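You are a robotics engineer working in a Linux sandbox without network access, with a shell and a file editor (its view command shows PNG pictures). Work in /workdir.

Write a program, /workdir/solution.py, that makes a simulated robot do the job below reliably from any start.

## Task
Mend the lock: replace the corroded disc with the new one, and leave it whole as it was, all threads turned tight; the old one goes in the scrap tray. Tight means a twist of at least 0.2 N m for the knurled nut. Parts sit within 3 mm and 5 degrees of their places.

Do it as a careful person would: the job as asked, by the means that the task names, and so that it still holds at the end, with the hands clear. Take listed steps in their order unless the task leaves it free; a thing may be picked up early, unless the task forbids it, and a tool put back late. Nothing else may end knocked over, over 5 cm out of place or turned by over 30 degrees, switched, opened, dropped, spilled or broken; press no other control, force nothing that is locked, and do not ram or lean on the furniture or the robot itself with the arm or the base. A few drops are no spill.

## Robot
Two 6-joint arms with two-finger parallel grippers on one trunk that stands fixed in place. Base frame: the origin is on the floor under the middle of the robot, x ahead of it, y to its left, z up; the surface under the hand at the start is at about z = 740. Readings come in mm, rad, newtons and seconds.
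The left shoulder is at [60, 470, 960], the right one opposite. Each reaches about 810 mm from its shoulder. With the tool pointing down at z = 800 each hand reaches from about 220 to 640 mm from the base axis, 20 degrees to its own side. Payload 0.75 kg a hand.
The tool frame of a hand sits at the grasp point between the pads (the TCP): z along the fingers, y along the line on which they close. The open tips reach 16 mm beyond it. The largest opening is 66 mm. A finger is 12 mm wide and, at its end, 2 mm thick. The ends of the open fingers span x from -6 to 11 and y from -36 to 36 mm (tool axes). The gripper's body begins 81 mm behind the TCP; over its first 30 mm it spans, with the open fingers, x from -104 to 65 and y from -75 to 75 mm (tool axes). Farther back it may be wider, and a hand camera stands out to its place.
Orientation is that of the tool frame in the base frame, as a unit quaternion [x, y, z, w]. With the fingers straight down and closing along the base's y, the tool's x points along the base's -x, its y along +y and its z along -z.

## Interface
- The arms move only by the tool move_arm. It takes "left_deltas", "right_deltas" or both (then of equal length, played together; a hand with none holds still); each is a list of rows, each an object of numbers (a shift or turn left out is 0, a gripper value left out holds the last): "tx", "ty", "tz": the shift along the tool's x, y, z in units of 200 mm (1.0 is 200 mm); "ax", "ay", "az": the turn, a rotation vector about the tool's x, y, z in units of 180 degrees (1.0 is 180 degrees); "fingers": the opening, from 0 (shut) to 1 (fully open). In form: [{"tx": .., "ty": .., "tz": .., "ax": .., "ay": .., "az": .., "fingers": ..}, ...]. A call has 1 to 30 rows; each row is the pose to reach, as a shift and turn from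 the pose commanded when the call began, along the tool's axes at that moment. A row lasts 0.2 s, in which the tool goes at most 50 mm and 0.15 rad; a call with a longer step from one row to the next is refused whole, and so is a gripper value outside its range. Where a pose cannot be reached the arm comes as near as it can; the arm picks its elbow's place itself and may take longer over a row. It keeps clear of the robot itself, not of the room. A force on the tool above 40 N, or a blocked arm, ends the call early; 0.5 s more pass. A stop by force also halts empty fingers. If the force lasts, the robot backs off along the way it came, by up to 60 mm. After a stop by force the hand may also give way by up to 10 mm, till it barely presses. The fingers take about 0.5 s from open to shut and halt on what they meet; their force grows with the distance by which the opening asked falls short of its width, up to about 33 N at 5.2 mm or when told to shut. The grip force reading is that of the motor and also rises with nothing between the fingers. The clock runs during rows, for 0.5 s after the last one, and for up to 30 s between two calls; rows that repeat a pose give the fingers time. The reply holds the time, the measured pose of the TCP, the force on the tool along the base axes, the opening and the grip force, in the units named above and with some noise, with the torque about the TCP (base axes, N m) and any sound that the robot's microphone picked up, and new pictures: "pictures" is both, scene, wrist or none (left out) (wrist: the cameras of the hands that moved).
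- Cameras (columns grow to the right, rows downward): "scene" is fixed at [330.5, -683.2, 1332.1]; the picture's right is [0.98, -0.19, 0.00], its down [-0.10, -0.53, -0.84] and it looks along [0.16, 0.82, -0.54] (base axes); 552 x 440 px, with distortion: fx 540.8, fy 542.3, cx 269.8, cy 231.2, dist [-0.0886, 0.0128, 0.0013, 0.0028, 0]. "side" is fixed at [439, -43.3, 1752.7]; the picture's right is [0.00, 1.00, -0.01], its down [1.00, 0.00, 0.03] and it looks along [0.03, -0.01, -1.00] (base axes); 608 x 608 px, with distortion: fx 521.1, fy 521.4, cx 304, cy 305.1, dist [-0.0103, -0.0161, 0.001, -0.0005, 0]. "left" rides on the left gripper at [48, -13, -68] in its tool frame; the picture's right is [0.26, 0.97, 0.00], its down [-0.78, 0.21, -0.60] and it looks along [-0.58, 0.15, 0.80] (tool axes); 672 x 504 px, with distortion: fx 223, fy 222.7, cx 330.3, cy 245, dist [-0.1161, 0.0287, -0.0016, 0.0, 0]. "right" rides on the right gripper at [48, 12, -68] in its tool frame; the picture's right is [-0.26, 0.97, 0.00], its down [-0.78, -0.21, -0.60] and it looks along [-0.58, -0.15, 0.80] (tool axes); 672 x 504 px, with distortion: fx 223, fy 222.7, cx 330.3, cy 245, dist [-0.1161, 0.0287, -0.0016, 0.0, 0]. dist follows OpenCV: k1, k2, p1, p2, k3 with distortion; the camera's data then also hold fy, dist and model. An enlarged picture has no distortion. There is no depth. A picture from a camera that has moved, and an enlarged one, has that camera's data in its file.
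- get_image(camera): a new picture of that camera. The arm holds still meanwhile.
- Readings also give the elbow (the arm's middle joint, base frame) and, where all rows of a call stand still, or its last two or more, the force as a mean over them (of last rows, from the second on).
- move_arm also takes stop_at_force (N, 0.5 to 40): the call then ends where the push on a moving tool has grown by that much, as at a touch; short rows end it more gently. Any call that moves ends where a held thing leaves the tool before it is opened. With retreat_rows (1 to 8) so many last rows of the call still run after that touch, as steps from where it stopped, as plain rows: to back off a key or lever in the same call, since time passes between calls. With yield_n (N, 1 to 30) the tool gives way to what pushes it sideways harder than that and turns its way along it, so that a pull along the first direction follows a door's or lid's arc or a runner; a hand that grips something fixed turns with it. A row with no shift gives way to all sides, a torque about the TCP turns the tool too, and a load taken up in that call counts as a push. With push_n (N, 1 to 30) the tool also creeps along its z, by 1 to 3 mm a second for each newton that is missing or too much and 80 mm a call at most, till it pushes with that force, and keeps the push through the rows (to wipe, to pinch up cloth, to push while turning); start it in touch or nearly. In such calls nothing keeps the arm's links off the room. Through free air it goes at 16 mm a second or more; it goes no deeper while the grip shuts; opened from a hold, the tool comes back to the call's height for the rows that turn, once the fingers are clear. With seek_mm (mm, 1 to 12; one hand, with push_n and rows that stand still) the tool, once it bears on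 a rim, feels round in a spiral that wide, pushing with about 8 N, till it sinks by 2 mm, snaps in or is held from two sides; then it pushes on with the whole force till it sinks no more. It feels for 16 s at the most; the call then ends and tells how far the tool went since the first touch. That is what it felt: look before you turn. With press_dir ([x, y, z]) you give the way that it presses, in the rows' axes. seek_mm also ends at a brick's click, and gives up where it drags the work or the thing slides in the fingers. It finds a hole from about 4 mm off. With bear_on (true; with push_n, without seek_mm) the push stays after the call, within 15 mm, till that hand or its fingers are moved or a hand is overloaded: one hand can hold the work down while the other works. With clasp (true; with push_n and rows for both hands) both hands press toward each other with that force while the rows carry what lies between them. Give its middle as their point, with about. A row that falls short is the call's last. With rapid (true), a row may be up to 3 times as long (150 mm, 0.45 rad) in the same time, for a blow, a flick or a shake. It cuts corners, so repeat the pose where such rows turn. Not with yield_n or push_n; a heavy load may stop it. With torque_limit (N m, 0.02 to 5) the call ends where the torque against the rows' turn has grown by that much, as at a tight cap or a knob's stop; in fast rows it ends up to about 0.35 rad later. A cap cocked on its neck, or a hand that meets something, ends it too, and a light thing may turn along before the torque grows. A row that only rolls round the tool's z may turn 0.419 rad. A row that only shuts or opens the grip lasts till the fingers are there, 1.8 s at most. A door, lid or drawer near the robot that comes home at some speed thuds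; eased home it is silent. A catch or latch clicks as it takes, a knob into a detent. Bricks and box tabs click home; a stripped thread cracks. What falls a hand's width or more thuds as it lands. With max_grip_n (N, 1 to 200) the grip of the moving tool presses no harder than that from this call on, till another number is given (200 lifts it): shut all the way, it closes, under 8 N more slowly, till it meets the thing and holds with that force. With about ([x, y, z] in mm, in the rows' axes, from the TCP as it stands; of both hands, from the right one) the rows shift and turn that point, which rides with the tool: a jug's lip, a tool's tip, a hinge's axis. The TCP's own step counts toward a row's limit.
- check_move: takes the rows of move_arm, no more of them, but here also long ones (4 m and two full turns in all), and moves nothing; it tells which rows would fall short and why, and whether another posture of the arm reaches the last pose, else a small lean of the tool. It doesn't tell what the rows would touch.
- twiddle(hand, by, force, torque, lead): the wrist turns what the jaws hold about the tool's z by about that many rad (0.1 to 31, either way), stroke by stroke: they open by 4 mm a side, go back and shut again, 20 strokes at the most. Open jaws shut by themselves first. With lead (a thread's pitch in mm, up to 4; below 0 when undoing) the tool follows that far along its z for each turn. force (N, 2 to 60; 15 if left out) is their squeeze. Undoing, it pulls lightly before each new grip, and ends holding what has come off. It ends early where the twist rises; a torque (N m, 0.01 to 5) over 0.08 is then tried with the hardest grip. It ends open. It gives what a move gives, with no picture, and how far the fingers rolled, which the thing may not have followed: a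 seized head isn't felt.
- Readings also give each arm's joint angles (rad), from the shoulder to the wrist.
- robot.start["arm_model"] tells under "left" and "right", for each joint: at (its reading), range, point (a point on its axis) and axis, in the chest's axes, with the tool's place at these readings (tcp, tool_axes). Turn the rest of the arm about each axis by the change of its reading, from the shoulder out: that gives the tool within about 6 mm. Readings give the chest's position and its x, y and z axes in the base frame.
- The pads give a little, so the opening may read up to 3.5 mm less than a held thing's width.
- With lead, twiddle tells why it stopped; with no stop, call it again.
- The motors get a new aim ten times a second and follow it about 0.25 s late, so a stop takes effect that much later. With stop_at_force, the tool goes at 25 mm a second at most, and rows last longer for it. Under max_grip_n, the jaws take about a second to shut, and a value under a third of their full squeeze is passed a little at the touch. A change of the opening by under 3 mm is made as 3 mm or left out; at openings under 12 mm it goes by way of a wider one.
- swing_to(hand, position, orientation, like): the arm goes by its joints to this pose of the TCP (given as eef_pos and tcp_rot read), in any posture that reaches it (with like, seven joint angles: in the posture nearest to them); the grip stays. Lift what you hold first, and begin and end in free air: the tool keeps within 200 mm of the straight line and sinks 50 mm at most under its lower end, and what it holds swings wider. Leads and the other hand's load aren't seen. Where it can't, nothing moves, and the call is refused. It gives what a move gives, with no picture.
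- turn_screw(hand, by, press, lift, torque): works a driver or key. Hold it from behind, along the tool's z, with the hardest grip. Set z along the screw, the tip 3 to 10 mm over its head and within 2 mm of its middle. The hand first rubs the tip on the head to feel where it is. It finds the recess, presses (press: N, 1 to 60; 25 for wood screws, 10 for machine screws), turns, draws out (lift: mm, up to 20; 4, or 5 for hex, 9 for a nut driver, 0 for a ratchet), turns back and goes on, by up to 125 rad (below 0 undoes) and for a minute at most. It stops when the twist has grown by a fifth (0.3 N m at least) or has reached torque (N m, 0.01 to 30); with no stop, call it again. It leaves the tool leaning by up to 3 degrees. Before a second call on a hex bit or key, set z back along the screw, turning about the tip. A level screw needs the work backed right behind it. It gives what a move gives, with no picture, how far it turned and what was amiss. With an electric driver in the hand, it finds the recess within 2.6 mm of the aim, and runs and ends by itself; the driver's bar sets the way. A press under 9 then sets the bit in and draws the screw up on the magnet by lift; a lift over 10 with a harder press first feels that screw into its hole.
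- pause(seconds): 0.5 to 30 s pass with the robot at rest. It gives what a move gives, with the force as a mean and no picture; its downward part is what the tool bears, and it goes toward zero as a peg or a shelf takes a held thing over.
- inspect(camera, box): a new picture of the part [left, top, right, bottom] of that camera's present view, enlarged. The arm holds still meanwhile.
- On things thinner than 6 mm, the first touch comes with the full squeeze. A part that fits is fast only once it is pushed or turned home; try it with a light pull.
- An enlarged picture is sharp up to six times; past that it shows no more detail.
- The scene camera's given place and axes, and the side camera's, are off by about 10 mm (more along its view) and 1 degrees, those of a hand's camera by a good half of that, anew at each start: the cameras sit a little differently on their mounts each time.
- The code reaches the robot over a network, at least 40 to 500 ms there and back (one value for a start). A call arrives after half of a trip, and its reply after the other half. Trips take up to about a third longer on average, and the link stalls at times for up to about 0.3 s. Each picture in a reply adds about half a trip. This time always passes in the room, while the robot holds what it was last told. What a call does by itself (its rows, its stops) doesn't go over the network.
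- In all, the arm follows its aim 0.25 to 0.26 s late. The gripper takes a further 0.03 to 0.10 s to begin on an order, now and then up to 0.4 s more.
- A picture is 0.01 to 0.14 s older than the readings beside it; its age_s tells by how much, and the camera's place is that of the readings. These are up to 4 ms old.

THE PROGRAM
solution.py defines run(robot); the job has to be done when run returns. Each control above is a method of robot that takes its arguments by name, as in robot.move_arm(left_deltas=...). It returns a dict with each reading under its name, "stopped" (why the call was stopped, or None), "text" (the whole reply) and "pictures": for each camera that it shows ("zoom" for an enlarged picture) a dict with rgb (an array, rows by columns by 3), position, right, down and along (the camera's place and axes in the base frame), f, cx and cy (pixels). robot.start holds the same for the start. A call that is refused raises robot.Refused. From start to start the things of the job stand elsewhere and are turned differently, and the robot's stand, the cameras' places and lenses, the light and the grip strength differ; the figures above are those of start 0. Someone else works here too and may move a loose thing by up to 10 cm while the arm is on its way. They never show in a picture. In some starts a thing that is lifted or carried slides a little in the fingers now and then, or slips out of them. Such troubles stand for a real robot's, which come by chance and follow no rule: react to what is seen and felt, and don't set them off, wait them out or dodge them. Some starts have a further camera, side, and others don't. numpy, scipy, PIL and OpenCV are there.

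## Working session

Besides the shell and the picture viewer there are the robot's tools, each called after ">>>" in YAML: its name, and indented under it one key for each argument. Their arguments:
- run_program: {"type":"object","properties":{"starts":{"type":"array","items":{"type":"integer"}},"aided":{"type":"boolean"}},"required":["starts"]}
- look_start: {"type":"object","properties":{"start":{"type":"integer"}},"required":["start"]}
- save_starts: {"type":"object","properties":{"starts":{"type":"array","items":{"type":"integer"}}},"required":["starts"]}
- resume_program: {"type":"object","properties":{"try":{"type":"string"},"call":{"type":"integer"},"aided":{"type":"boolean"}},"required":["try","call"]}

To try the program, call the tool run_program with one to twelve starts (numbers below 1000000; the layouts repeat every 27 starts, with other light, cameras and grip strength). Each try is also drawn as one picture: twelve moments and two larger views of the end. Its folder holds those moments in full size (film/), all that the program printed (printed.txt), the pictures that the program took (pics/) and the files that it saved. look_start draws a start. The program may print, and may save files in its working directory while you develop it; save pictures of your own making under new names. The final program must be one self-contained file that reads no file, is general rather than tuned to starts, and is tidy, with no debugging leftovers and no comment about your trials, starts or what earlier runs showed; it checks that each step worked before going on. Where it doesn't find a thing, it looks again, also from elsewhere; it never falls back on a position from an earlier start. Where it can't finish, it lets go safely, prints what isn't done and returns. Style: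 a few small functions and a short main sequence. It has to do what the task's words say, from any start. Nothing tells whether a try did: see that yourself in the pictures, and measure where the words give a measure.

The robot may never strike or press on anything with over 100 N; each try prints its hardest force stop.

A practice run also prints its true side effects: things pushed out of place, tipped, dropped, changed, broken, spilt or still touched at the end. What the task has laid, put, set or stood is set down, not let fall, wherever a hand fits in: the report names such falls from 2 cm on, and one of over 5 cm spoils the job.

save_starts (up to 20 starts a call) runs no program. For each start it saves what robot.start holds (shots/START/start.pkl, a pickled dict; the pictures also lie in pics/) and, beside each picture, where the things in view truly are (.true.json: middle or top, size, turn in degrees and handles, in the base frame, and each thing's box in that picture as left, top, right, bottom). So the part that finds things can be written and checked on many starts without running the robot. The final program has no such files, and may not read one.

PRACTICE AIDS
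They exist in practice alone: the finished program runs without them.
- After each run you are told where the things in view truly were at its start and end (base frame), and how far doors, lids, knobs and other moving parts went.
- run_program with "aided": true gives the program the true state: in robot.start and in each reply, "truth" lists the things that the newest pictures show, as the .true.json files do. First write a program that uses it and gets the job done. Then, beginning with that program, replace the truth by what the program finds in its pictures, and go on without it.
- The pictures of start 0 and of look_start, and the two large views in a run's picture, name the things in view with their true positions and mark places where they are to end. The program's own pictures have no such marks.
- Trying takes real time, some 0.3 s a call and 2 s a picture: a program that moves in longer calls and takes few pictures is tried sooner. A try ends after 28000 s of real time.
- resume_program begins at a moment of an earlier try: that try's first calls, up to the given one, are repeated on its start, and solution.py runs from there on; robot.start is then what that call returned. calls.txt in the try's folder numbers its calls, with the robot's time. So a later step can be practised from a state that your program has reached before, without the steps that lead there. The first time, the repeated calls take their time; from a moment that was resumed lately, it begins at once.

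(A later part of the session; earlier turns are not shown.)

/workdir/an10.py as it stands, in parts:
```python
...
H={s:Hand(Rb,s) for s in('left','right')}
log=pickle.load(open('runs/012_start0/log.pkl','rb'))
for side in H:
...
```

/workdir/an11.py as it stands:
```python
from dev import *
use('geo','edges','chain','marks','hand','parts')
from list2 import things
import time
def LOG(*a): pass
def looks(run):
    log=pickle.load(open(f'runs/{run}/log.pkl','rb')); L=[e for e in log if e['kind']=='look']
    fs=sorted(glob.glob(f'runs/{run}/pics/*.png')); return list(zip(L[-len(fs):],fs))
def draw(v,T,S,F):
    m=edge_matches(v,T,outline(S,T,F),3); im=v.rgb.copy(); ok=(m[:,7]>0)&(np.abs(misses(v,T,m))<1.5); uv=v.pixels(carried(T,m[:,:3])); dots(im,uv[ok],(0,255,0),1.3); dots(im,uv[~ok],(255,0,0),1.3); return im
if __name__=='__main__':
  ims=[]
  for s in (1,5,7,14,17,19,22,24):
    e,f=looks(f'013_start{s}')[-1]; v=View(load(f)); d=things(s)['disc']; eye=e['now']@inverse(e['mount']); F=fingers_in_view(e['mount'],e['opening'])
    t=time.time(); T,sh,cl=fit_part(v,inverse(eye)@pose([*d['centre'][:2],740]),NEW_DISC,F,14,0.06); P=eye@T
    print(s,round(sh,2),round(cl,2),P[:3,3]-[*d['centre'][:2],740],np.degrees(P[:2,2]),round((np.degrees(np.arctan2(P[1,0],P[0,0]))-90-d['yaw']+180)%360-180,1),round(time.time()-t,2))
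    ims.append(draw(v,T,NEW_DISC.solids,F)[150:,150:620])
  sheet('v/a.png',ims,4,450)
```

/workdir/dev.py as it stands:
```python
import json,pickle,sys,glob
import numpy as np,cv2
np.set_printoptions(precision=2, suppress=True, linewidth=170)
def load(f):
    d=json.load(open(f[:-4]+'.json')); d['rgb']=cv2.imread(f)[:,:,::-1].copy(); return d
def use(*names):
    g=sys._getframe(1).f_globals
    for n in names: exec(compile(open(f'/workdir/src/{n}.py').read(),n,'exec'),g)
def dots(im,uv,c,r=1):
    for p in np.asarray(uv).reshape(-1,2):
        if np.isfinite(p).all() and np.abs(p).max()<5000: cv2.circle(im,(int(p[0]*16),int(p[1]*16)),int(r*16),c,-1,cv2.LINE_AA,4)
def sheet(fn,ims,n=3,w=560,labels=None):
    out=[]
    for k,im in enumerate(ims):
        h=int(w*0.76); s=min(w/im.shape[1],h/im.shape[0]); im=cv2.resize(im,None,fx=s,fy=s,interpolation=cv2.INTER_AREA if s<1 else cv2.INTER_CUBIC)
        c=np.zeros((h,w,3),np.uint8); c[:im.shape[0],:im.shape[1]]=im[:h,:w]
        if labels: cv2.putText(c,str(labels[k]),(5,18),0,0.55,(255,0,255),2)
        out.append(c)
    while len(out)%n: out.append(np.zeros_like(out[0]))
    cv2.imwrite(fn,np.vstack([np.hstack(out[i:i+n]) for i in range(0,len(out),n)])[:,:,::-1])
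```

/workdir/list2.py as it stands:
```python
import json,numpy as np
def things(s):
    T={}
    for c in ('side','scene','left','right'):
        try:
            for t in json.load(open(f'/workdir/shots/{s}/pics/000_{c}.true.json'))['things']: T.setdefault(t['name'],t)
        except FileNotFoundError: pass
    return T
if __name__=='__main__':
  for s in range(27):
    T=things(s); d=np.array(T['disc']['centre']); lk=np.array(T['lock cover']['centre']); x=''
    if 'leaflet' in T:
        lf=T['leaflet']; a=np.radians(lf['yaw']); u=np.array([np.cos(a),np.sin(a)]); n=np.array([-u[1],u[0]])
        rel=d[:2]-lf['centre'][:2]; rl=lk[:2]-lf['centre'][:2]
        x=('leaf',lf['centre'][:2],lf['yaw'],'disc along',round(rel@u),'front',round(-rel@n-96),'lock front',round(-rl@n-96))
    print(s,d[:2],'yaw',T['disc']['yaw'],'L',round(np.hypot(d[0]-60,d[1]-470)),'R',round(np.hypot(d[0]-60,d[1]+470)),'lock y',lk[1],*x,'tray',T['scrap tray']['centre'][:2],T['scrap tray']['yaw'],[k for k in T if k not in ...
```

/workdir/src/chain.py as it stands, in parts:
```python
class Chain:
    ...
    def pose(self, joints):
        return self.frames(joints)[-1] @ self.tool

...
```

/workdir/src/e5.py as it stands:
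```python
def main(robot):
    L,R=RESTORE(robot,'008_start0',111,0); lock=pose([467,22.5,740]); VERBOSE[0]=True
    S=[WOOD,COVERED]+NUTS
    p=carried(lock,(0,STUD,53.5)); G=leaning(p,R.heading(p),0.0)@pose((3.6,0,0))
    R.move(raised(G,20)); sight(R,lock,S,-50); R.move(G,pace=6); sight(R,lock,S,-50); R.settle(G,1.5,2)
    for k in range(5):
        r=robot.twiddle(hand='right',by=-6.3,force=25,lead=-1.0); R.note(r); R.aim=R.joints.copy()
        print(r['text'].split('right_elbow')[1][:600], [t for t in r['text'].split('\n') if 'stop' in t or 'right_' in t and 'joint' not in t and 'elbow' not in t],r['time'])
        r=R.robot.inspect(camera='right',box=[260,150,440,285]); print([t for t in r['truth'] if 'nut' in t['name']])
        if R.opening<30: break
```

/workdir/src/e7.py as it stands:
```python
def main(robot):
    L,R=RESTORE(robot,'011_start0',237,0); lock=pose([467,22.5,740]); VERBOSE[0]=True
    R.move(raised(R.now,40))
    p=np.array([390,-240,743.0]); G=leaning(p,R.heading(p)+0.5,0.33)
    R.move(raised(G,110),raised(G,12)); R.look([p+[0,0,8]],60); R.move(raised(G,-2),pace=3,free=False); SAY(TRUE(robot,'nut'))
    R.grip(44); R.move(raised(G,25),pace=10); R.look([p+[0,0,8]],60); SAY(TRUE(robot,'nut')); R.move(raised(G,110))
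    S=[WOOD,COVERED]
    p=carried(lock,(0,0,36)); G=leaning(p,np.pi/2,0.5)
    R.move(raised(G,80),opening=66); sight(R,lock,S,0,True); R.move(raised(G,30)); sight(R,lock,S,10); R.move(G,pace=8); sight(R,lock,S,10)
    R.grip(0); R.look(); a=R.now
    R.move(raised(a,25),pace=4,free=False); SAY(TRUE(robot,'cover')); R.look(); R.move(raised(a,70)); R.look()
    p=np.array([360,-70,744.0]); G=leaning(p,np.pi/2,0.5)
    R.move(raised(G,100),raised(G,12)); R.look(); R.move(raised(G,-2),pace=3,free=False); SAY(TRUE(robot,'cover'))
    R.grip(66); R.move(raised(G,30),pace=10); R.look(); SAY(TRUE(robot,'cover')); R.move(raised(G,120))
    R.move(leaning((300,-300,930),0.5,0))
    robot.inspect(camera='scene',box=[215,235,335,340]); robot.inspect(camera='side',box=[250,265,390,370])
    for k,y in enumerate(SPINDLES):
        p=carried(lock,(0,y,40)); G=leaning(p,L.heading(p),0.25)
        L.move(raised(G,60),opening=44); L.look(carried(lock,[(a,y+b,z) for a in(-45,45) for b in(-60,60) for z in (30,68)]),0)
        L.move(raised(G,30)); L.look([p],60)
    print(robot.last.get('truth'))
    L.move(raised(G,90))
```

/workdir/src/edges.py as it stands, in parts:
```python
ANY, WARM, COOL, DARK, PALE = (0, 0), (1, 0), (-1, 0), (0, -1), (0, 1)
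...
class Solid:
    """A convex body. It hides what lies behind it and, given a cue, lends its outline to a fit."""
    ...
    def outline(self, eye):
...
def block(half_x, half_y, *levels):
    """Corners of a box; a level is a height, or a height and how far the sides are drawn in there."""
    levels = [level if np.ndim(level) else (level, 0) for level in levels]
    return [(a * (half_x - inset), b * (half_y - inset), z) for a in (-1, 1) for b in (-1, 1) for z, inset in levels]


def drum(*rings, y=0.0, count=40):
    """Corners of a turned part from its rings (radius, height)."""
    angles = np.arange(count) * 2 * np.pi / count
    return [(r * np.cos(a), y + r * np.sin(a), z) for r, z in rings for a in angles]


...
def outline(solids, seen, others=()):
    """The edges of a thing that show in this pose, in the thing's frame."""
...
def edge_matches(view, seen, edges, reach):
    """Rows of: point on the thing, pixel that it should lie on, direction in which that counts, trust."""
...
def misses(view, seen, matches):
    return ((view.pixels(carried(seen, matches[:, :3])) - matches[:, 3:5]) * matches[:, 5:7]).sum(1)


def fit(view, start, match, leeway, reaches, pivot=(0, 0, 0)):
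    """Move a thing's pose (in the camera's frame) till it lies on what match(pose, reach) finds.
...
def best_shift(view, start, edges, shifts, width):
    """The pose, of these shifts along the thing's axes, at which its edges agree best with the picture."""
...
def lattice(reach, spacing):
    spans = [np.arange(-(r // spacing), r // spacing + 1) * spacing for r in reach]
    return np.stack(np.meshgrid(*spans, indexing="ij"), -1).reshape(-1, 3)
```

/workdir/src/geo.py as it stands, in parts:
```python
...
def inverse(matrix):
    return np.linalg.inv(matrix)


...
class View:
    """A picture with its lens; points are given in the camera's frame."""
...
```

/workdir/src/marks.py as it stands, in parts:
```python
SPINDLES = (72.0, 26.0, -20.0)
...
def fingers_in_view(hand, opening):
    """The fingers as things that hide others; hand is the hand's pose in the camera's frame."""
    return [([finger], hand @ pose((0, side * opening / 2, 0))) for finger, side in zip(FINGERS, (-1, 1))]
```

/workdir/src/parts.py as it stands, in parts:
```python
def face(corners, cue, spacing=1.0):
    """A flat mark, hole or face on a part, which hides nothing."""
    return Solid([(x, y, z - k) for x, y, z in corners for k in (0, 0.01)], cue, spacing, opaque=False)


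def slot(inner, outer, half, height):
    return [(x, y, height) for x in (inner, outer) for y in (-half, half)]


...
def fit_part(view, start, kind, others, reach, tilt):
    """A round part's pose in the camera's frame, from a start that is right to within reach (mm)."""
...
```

View /workdir/v/a.png

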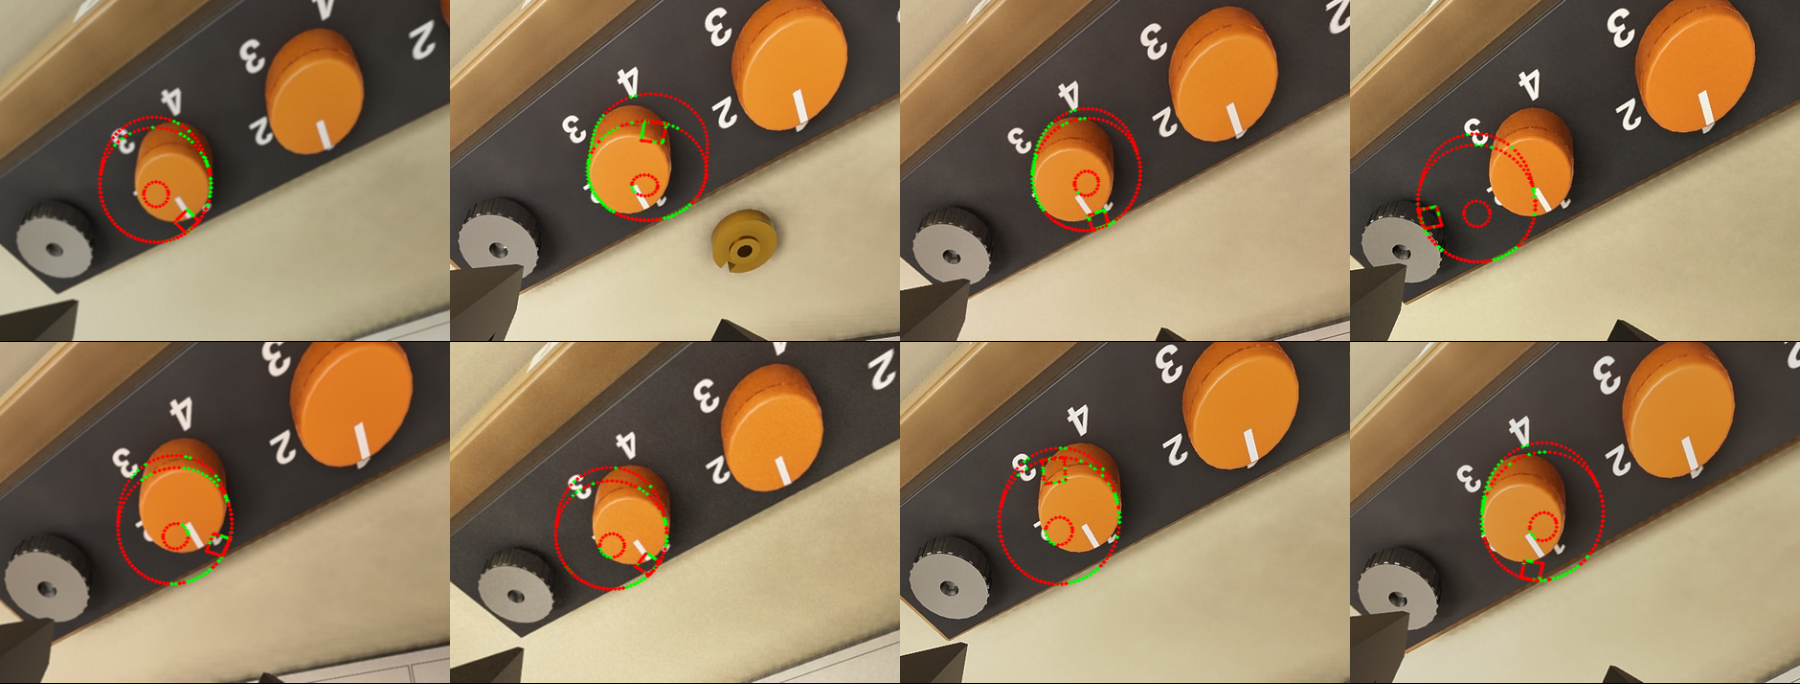

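```bash
cd /workdir; ls runs/013_start1/pics/*.png | xargs -n1 basename | tr '\n' ' '; python3 - <<'E'
import pickle
log=pickle.load(open('runs/013_start1/log.pkl','rb')); print([e['call'] for e in log if e['kind']=='look'])
E
cat runs/013_start1/pics/$(ls runs/013_start1/pics | grep zoom.json | tail -1) | head -c 900
```

```text
000_left.png 000_right.png 000_scene.png 000_side.png 002_zoom.png 005_left.png 007_zoom.png 010_right.png 013_zoom.png 015_zoom.png 026_zoom.png 040_zoom.png 043_zoom.png 052_zoom.png 064_zoom.png 067_zoom.png [2, 4, 6, 8, 10, 12, 21, 33, 35, 43, 52, 54]
{"position": [237.8, -148.6, 859.0], "right": [-0.6967, 0.7167, 0.0312], "down": [0.5208, 0.4753, 0.7091], "along": [0.4933, 0.5103, -0.7044], "f": 765.1, "cx": 367.3, "cy": 560.3, "age_s": 0.039}
```

```bash
cd /workdir; sed -i "s#fs=sorted(glob.glob(f'runs/{run}/pics/\*.png')); return#fs=[f for f in sorted(glob.glob(f'runs/{run}/pics/*.png')) if '/000_' not in f]; return#" an11.py; python3 an11.py
```

```text
1 0.91 0.42 [-4.41 10.23  3.32] [-0.43 -2.11] -1.0 0.35
5 0.91 0.67 [1.92 2.44 0.24] [1.58 0.41] -1.0 0.28
7 0.9 0.63 [-3.25  4.59  2.1 ] [ 0.77 -4.13] -3.2 0.28
14 0.9 0.72 [-1.94  4.72  1.7 ] [ 0.14 -2.9 ] -4.7 0.28
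17 0.9 0.37 [-0.35  0.29 -0.5 ] [-1.    1.93] -0.5 0.28
19 0.91 0.56 [3.2 3.3 1.4] [-3.14  0.98] 1.7 0.34
22 0.9 0.74 [-0.95 -0.03  0.23] [ 1.5  -0.77] 1.1 0.27
24 0.9 0.61 [ 0.23 -1.85  0.43] [0.02 0.47] 5.0 0.28
```

View /workdir/v/a.png

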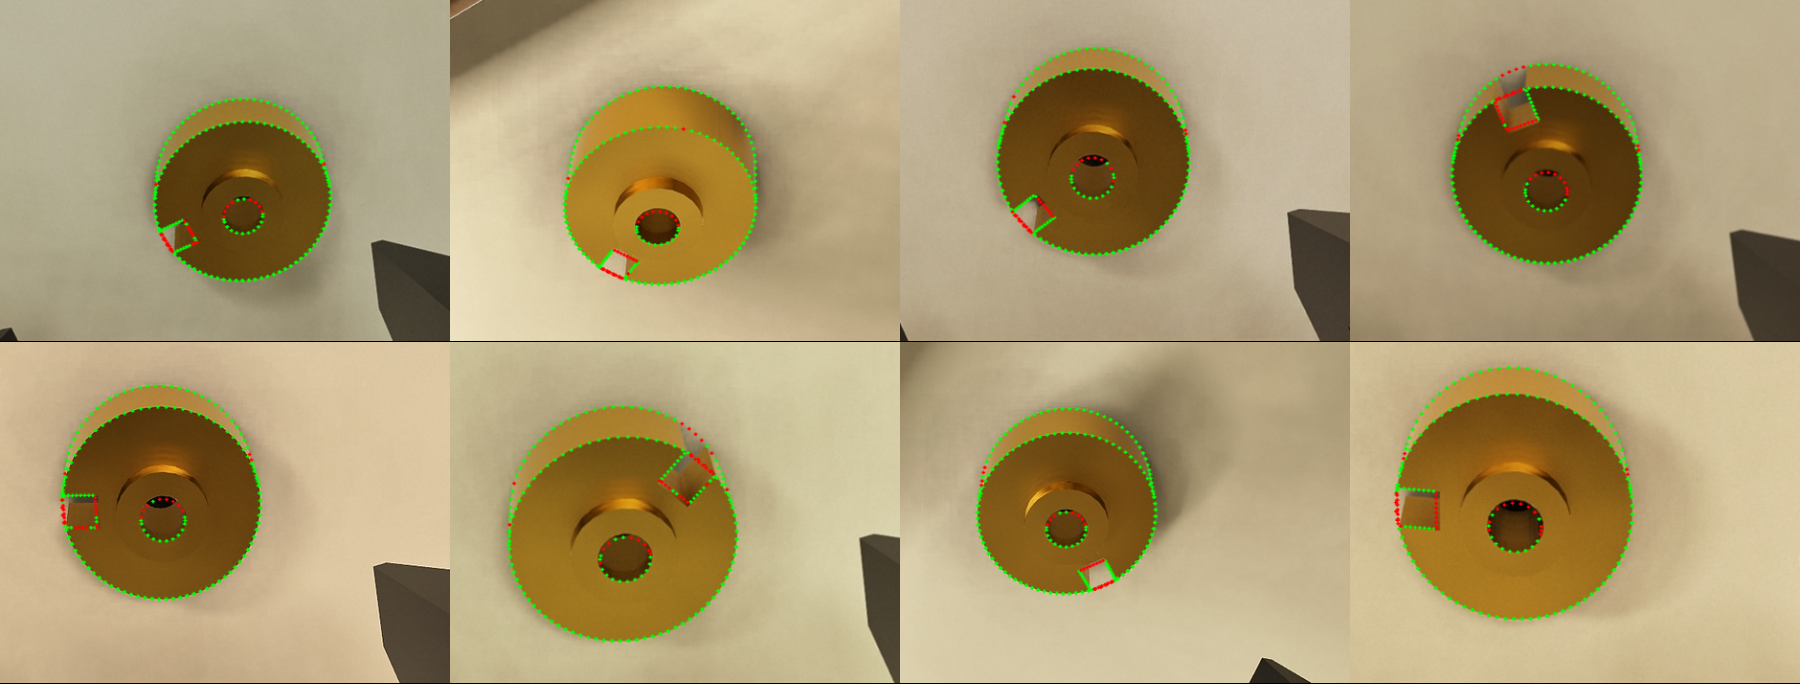

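```bash
cd /workdir; cat > an12.py <<'E'
from an11 import *
def refine(model,g,V,rounds=3,lee=[1,1,1,.01,.01,.02],which=None):
    g=np.array(g,float)
    for it in range(rounds):
        for k in range(len(g)):
            def cost(gk):
                gg=g.copy();gg[k]=gk;S=model(gg);c=[]
                for v,T,F in V:
                    use_=[S[i] for i in which[k]]; rest=[s for s in S if s not in use_]
                    m=edge_matches(v,T,outline(use_,T,F+[(rest,T)]),5); c+=list(m[:,7]/(1+misses(v,T,m)**2))
                return np.mean(c)
            c=g[k]+np.array([-1,-.6,-.3,-.12,0,.12,.3,.6,1])*(1 if it<2 else .3); g[k]=c[np.argmax([cost(x) for x in c])]
        S=model(g); print(g)
        for e in V: e[1],sh=fit(e[0],e[1],lambda T,r:edge_matches(e[0],T,outline(S,T,e[2]),r),lee,[4,3])
    return g
if __name__=='__main__':
  V=[]
  for s in (1,5,7,14,17,19,22,24):
    e,f=looks(f'013_start{s}')[-1]; v=View(load(f)); d=things(s)['disc']; eye=e['now']@inverse(e['mount']); F=fingers_in_view(e['mount'],e['opening'])
    T,sh,cl=fit_part(v,inverse(eye)@pose([*d['centre'][:2],740]),NEW_DISC,F,14,0.06); V.append([v,T,F])
  def model(g): return [Solid(drum((15,0),(15,g[0])),WARM,1.5),face(drum((15,g[0]+.02)),ANY,1.5),face(drum((g[1],12),count=20),ANY),face(slot(g[2],14.8,g[3],g[0]+.05),ANY,.6),face(drum((g[4],12)),ANY)]
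  refine(model,[9,3.3,10,2.5,7],V,which=[[0,1],[2],[3],[3],[4]])
  # knobs
  L=looks('008_start0'); V=[];ims=[]
  for e,f in L:
    if e['side']!='left' or 'zoom' not in f: continue
    v=View(load(f))
    if v.focal[0]<1000: continue
    eye=e['now']@inverse(e['mount']); F=fingers_in_view(e['mount'],e['opening']); tip=e['now'][:3,3]
    if e['opening']<30: P=pose(tip-[0,0,4])
    elif tip[2]<790: P=pose([tip[0],tip[1],740])
    else: continue
    T,sh,cl=fit_part(v,inverse(eye)@P,KNOB,F,6,0.04); Q=eye@T; print(f[-12:],round(sh,2),round(cl,2),Q[:3,3]-tip,np.degrees(Q[:2,2]),np.degrees(np.arctan2(Q[1,0],Q[0,0])).round(1)); V.append([v,T,F])
  def model(g): return [KNOB.solids[0],face(slot(g[0],g[1],g[2],16.35),COOL,.6)]
  g=refine(model,[5.5,11.6,1],V[:8],which=[[1]]*3); ims=[draw(v,T,model(g),F) for v,T,F in V[:4]]
  V=[]
  for run,ns in (('011_start0',('230',)),('012_start0',('282','285','289'))):
    for e,f in looks(run):
      if f[-12:-9] in ns:
        v=View(load(f)); eye=e['now']@inverse(e['mount']); F=fingers_in_view(e['mount'],e['opening']); tip=e['now'][:3,3]
        P=pose(tip-[0,0,4]) if e['opening']<30 else pose([tip[0],tip[1],740])
        T,sh,cl=fit_part(v,inverse(eye)@P,NUT,F,6,0.04); Q=eye@T; print(f[-12:],round(sh,2),Q[:3,3]-tip,np.degrees(Q[:2,2])); V.append([v,T,F])
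  def model(g): return [Solid(drum((g[0],0),(g[0],14)),ANY,2),face(drum((g[1],14.05)),ANY,1.5),face(drum((g[2],14.05),count=20),DARK)]
  g=refine(model,[14,13.9,3],V,which=[[0],[1],[2]]); ims+=[draw(v,T,model(g),F) for v,T,F in V[:4]]
  sheet('v/a.png',ims,4,450)
E
python3 an12.py
```

```text
[9.   3.42 9.4  2.5  7.12]
[9.   3.54 9.52 2.5  7.12]
[9.04 3.5  9.52 2.54 7.16]
024_zoom.png 0.8 0.79 [-0.2   0.26 -2.62] [-0.76  0.11] -0.8
045_zoom.png 0.76 0.79 [ 0.46 -0.39 -3.38] [-0.36  2.47] -1.1
047_zoom.png 0.81 0.79 [ 0.19 -0.21 -3.1 ] [-0.17  2.29] -2.8
051_zoom.png 0.87 0.79 [ -0.21   0.12 -32.2 ] [ 0.39 -0.88] -1.3
072_zoom.png 0.86 0.78 [-0.12  0.31 -2.61] [-1.05 -0.38] -0.8
079_zoom.png 0.77 0.79 [-0.01  0.27 -2.76] [-1.14  1.05] -5.3
081_zoom.png 0.82 0.79 [ 0.02  0.25 -2.78] [-1.42  1.15] -5.0
085_zoom.png 0.82 0.79 [  0.79   0.55 -33.27] [-0.38 -1.12] -3.2
107_zoom.png 0.79 0.78 [-1.82  2.13 -6.06] [-0.47  0.46] -2.1
116_zoom.png 0.78 0.79 [-1.44  2.09 -6.43] [-1.67  0.86] -5.0
119_zoom.png 0.86 0.79 [-1.38  2.   -6.47] [-2.19  1.31] -5.1
122_zoom.png 0.76 0.79 [ -0.53  -0.55 -30.29] [-1.59 -0.2 ] -4.5Traceback (most recent call last):
  File "/workdir/an12.py", line 35, in <module>
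    g=refine(model,[5.5,11.6,1],V[:8],which=[[1]]*3); ims=[draw(v,T,model(g),F) for v,T,F in V[:4]]
  File "/workdir/an12.py", line 12, in refine
    c=g[k]+np.array([-1,-.6,-.3,-.12,0,.12,.3,.6,1])*(1 if it<2 else .3); g[k]=c[np.argmax([cost(x) for x in c])]
                                                                                            ~~~~^^^
  File "/workdir/an12.py", line 7, in cost
    gg=g.copy();gg[k]=gk;S=model(gg);c=[]
                           ~~~~~^^^^
  File "/workdir/an12.py", line 34, in model
    def model(g): return [KNOB.solids[0],face(slot(g[0],g[1],g[2],16.35),COOL,.6)]
                                         ~~~~^^^^^^^^^^^^^^^^^^^^^^^^^^^^^^^^^^^^
  File "parts", line 5, in face
    def LOG(*a): pass
               ^^^^^^
  File "edges", line 19, in __init__
  File "scipy/spatial/_qhull.pyx", line 2492, in scipy.spatial._qhull.ConvexHull.__init__
  File "scipy/spatial/_qhull.pyx", line 356, in scipy.spatial._qhull._Qhull.__init__
scipy.spatial._qhull.QhullError: QH6154 Qhull precision error: Initial simplex is flat (facet 1 is coplanar with the interior point)

While executing:  | qhull i Qt
Options selected for Qhull 2020.2.r 2020/08/31:
  run-id 1750681437  incidence  Qtriangulate  _pre-merge  _zero-centrum
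  _max-width  6  Error-roundoff 2.2e-14  _one-merge 1.6e-13
  _near-inside 7.9e-13  Visible-distance 4.5e-14  U-max-coplanar 4.5e-14
  Width-outside 9e-14  _wide-facet 2.7e-13  _maxoutside 1.8e-13

precision problems (corrected unless 'Q0' or an error)
      2 degenerate hyperplanes recomputed with gaussian elimination
      2 nearly singular or axis-parallel hyperplanes
      2 zero divisors during back substitute
      3 zero divisors during gaussian elimination

The input to qhull appears to be less than 3 dimensional, or a
computation has overflowed.

Qhull could not construct a clearly convex simplex from points:
- p2(v4):   5.6     0    16
- p1(v3):   5.6    -0    16
- p4(v2):    12    -0    16
- p0(v1):   5.6    -0    16

The center point is coplanar with a facet, or a vertex is coplanar
with a neighboring facet.  The maximum round off error for
computing distances is 2.2e-14.  The center point, facets and distances
to the center point are as follows:

center point    7.115        0    16.35

facet p1 p4 p0 distance=    0
facet p2 p4 p0 distance=    0
facet p2 p1 p0 distance= -1.5
facet p2 p1 p4 distance=    0

These points either have a maximum or minimum x-coordinate, or
they maximize the determinant for k coordinates.  Trial points
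are first selected from points that maximize a coordinate.

The min and max coordinates for each dimension are:
  0:      5.62      11.6  difference= 5.98
  1:        -0        -0  difference=    0
  2:     16.34     16.35  difference= 0.01

If the input should be full dimensional, you have several options that
may determine an initial simplex:
  - use 'QJ'  to joggle the input and make it full dimensional
  - use 'QbB' to scale the points to the unit cube
  - use 'QR0' to randomly rotate the input for different maximum points
  - use 'Qs'  to search all points for the initial simplex
  - use 'En'  to specify a maximum roundoff error less than 2.2e-14.
  - trace execution with 'T3' to see the determinant for each point.

If the input is lower dimensional:
  - use 'QJ' to joggle the input and make it full dimensional
  - use 'Qbk:0Bk:0' to delete coordinate k from the input.  You should
    pick the coordinate with the least range.  The hull will have the
    correct topology.
  - determine the flat containing the points, rotate the points
    into a coordinate plane, and delete the other coordinates.
  - add one or more points to make the input full dimensional.
```

View /workdir/v/a.png

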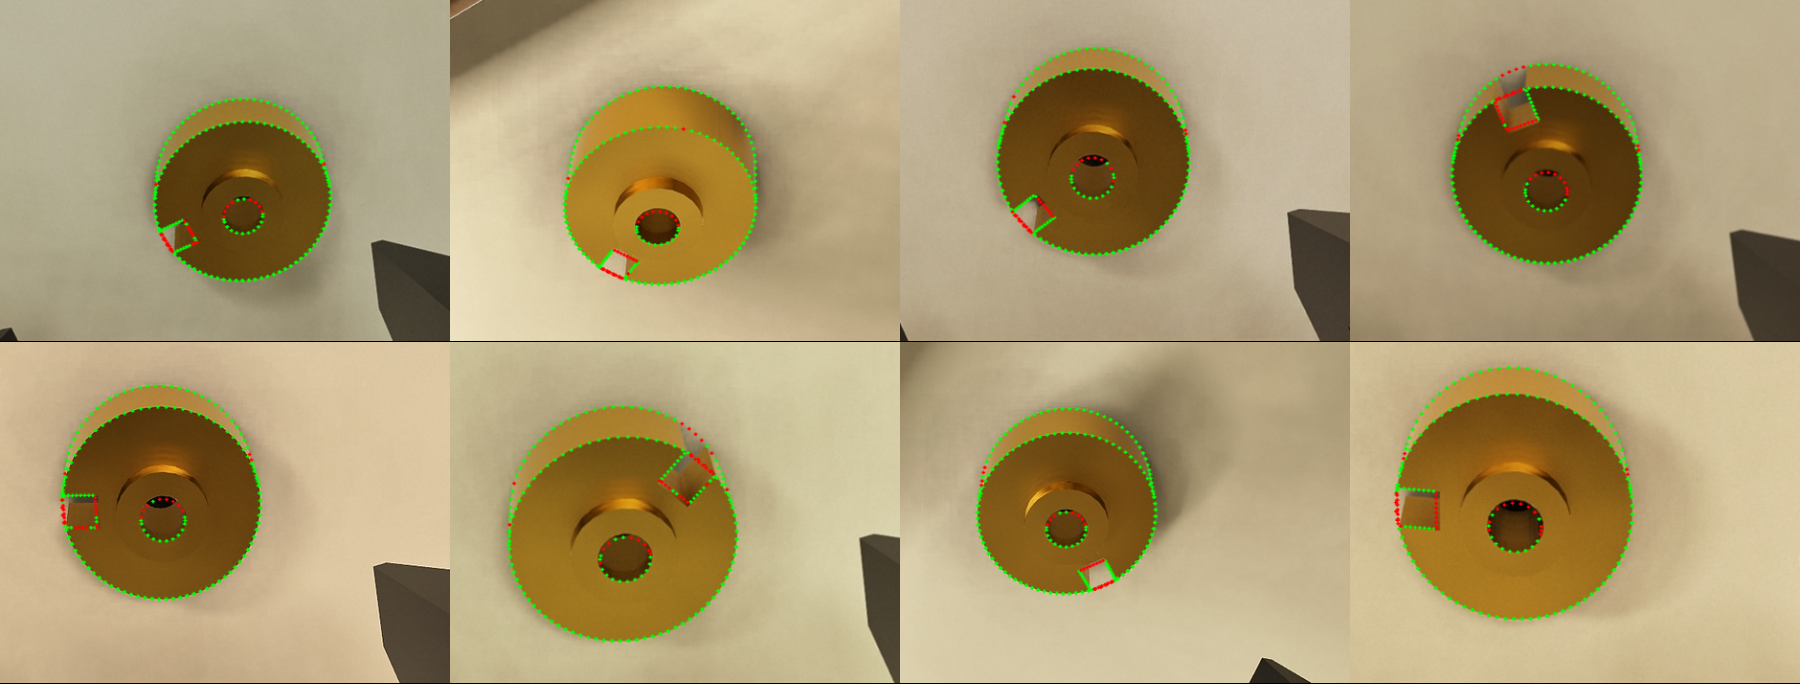

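```bash
cd /workdir; sed -i 's/face(slot(g\[0\],g\[1\],g\[2\],16.35)/face(slot(g[0],g[1],max(.2,g[2]),16.35)/' an12.py; cat >> an12.py <<'E'
  ims=ims[1:3]+ims[4:]
  def model(g):
    px,py,pz,f0,f1,fz,ya,yb,tr,tz=g
    S=[Solid(block(41.3,124,0,29,(30,1)),WARM,3),Solid(block(px,py,30,pz),COOL,3),Solid([(x,y,z) for x in (f0,f1) for y in (ya,yb) for z in (32,fz)],DARK,3)]
    for y in SPINDLES: S+=[Solid(drum((15,33),(15,42),y=y),COOL if y==26 else WARM,1.5),face(drum((15,42.02),y=y),ANY,1.5),Solid(drum((3,42),(3,tz-1.5),(tr,tz),y=y,count=16)),face(drum((tr,tz+.02),y=y,count=16),ANY,.7)]
    return S
  g=[27,104,32,18,22,35,-60,88,2,60]; V=[]; S=model(g)
  for e,f in looks('012_start0')[-6:]:
    v=View(load(f)); eye=e['now']@inverse(e['mount']); F=fingers_in_view(e['mount'],e['opening']); T=inverse(eye)@pose([467,22.5,740])
    T,m=best_shift(v,T,outline(S,T,F),lattice([9,9,6],1),4); T,sh=fit(v,T,lambda T,r:edge_matches(v,T,outline(S,T,F),r),[5]*3+[.04]*3,[14,10,6,4,3],(0,26,40)); V.append([v,T,F]); print(sh)
  g=refine(model,g,V,4,which=[[1],[1],[1],[2],[2],[2],[2],[2],[6,10,14],[6,10,14]]); ims+=[draw(v,T,model(g),F) for v,T,F in V]
  sheet('v/a.png',ims,4,450)
E
python3 an12.py 2>&1 | tail -22
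```

```text
119_zoom.png 0.86 0.79 [-1.38  2.   -6.47] [-2.19  1.31] -5.1
122_zoom.png 0.76 0.79 [ -0.53  -0.55 -30.29] [-1.59 -0.2 ] -4.5
[ 5.62 11.6   1.  ]
[ 5.62 11.6   1.  ]
[ 5.62 11.6   0.96]
230_zoom.png 0.17 [  6.73  -4.17 -46.94] [0.04 0.  ]
282_zoom.png 0.07 [  2.17  -6.66 -55.46] [0.05 0.04]
285_zoom.png 0.6 [ 0.03 -0.01 -2.78] [-0.37  0.52]
289_zoom.png 0.09 [ 6.05 -4.32 -7.02] [0.29 0.07]
[14.  13.9  3.3]
[14.  13.9  3.3]
[13.96 13.94  3.26]
0.8206349206349206
0.7479224376731302
0.7601431980906921
0.7595907928388747
0.7777777777777778
0.7540453074433657
[ 26.88 104.    32.12  19.    23.    35.12 -60.6   88.     2.    60.12]
[ 26.76 104.    32.24  19.    23.    35.12 -60.6   88.     2.    60.12]
[ 26.67 104.    32.33  19.3   23.    35.12 -60.56  88.3    2.    60.12]
[ 26.63 104.    32.37  19.3   22.96  35.16 -60.56  88.48   2.    60.21]
```

View /workdir/v/a.png

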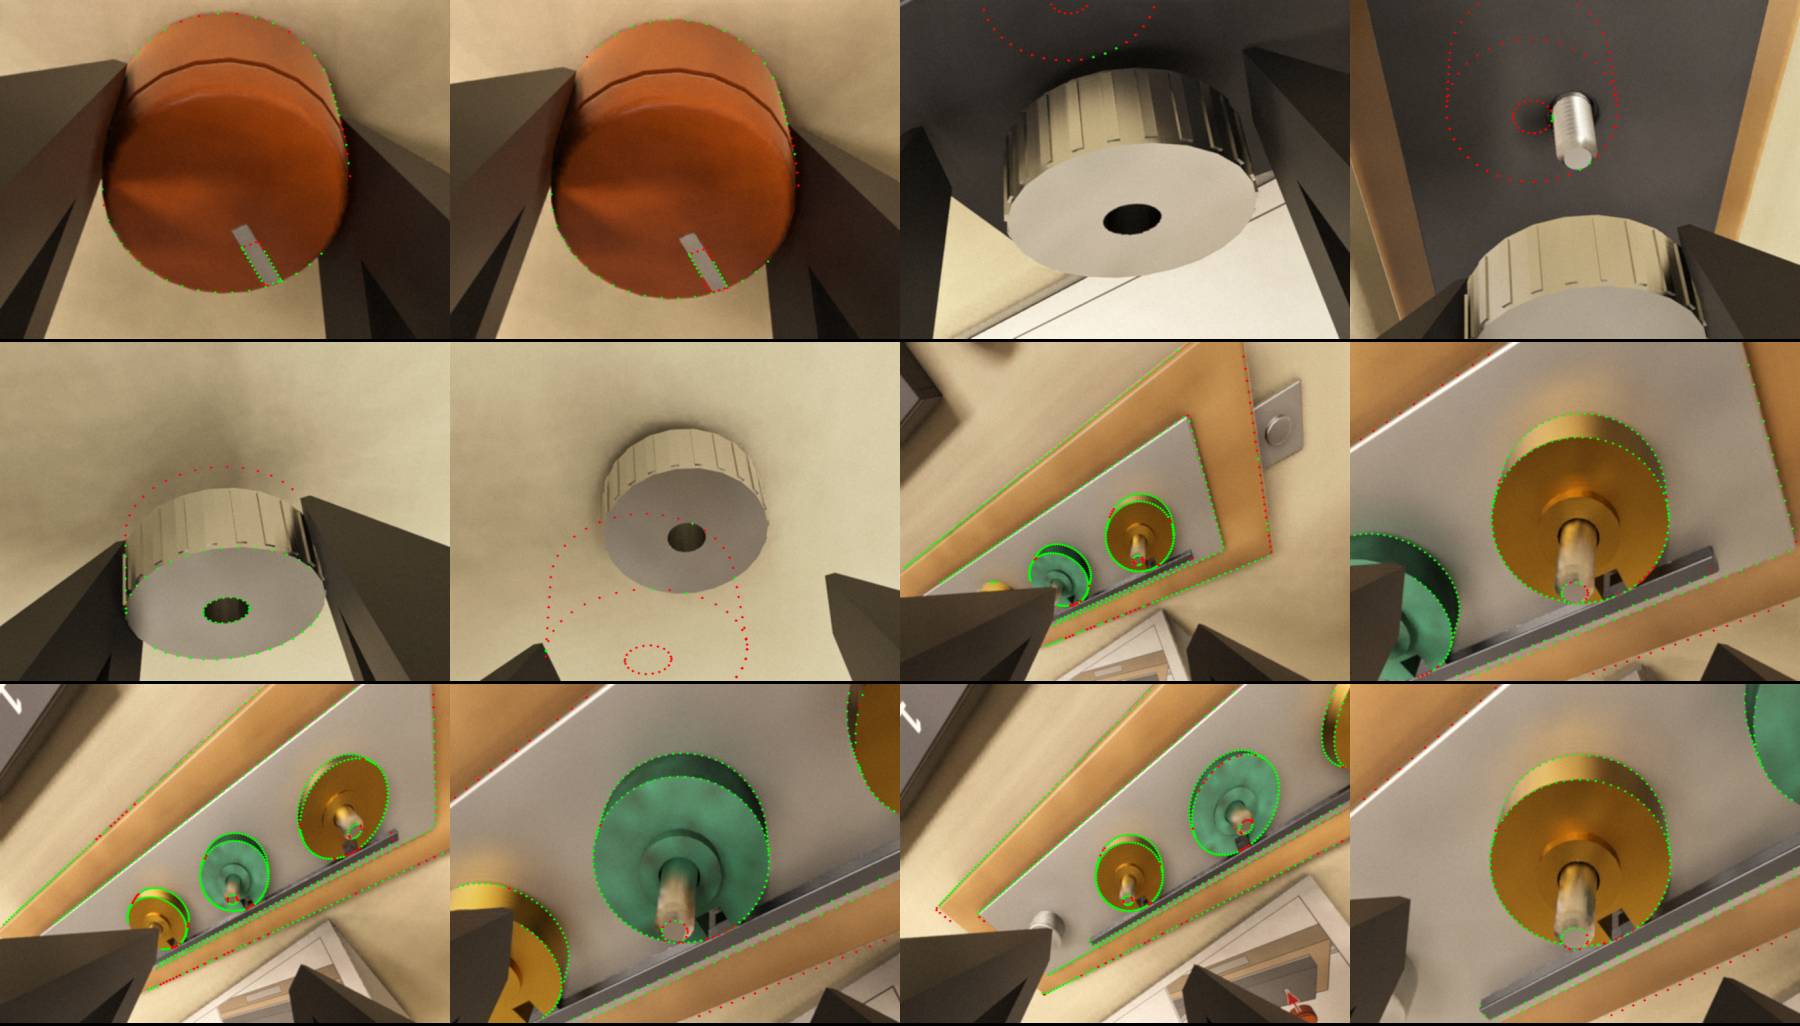

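```bash
cd /workdir; cat > an13.py <<'E'
from an12 import *
from an9 import *
from an11 import *
V=[]
G={'230':(0,0,0),'282':(0,0,0),'285':(0,0,0),'289':(0,0,0)}
for e,f in looks('012_start0')[:1]+looks('012_start0')[:0]: pass
log=pickle.load(open('runs/012_start0/log.pkl','rb')); L={e['call']:e for e in log if e['kind']=='look'}
for call,f in ((244,'012_start0/pics/289'),(240,'012_start0/pics/285'),(237,'011_start0/pics/284'),(235,'011_start0/pics/282')):
    e=L[call]; v=View(load(f'runs/{f}_zoom.png')); eye=e['now']@inverse(e['mount']); F=fingers_in_view(e['mount'],e['opening']); tip=e['now'][:3,3]
    P=pose(tip-[0,0,4]) if e['opening']<30 else pose([tip[0],tip[1],740])
    T,sh,cl=fit_part(v,inverse(eye)@P,NUT,F,8,0.04); Q=eye@T; print(f,e['opening'],round(sh,2),Q[:3,3]-tip,np.degrees(Q[:2,2])); V.append([v,T,F])
def model(g): return [Solid(drum((g[0],g[3]),(g[0],14)),ANY,2),face(drum((g[1],14.05)),ANY,1.5),face(drum((g[2],14.05),count=20),DARK)]
g=refine(model,[14,13.9,3.25,2.5],V,which=[[0],[1],[2],[0]]); ims=[draw(v,T,model(g),F) for v,T,F in V[:4]]
def model(g):
    px,py,pz,wx,wy,wz,wb,wc=g
    S=[Solid(block(wx,wy,0,wz-wc,(wz,wb)),WARM,3),Solid(block(px,py,30,pz),COOL,3),Solid([(x,y,z) for x in (19.2,23) for y in (-60.5,88.4) for z in (32,35.1)],DARK,3)]
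    for y in SPINDLES: S+=[Solid(drum((15,33),(15,42),y=y),COOL if y==26 else WARM,1.5),face(drum((15,42.02),y=y),ANY,1.5),Solid(drum((3,42),(3,58.5),(2,60),y=y,count=16)),face(drum((2,60.1),y=y,count=16),ANY,.7)]
    return S
g=[27,104,32,41.3,124,30,1,1]; V=[]; S=model(g)
for e,f in looks('012_start0')[-6:]:
    v=View(load(f)); eye=e['now']@inverse(e['mount']); F=fingers_in_view(e['mount'],e['opening']); T=inverse(eye)@pose([467,22.5,740])
    T,m=best_shift(v,T,outline(S,T,F),lattice([9,9,6],1),4); T,sh=fit(v,T,lambda T,r:edge_matches(v,T,outline(S,T,F),r),[5]*3+[.04]*3,[14,10,6,4,3],(0,26,40)); V.append([v,T,F])
g=refine(model,g,V,5,which=[[1],[1],[1],[0],[0],[0],[0],[0]]); ims+=[draw(v,T,model(g),F) for v,T,F in V[:4]]
sheet('v/a.png',ims,4,450)
E
sed -i 's/^from an9 import \*//' an13.py; python3 an13.py 2>&1 | tail -22
```

```text
012_start0/pics/289 43.6 0.6 [ -2.09   0.35 -35.29] [0.42 0.06]
012_start0/pics/285 26.6 0.6 [-0.2  -0.4  -2.51] [-0.53  0.43]
011_start0/pics/284 26.6 0.24 [  0.35  -1.54 -10.65] [-0.37 -0.78]
011_start0/pics/282 26.6 0.59 [ 0.04  0.01 -2.72] [-0.45  0.34]
[14.   13.9   3.25  2.62]
[14.   13.9   3.25  3.62]
[13.96 13.9   3.25  3.92]
[ 26.88 104.    32.12  41.3  124.6   30.     1.12   1.  ]
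[ 26.76 104.    32.24  41.3  124.6   29.     1.     0.88]
[ 26.67 103.96  32.33  41.34 124.69  28.91   0.91   0.88]
[ 26.63 103.96  32.37  41.37 124.65  28.82   0.91   0.88]
[ 26.6  103.96  32.4   41.41 124.62  28.73   0.91   0.88]
```

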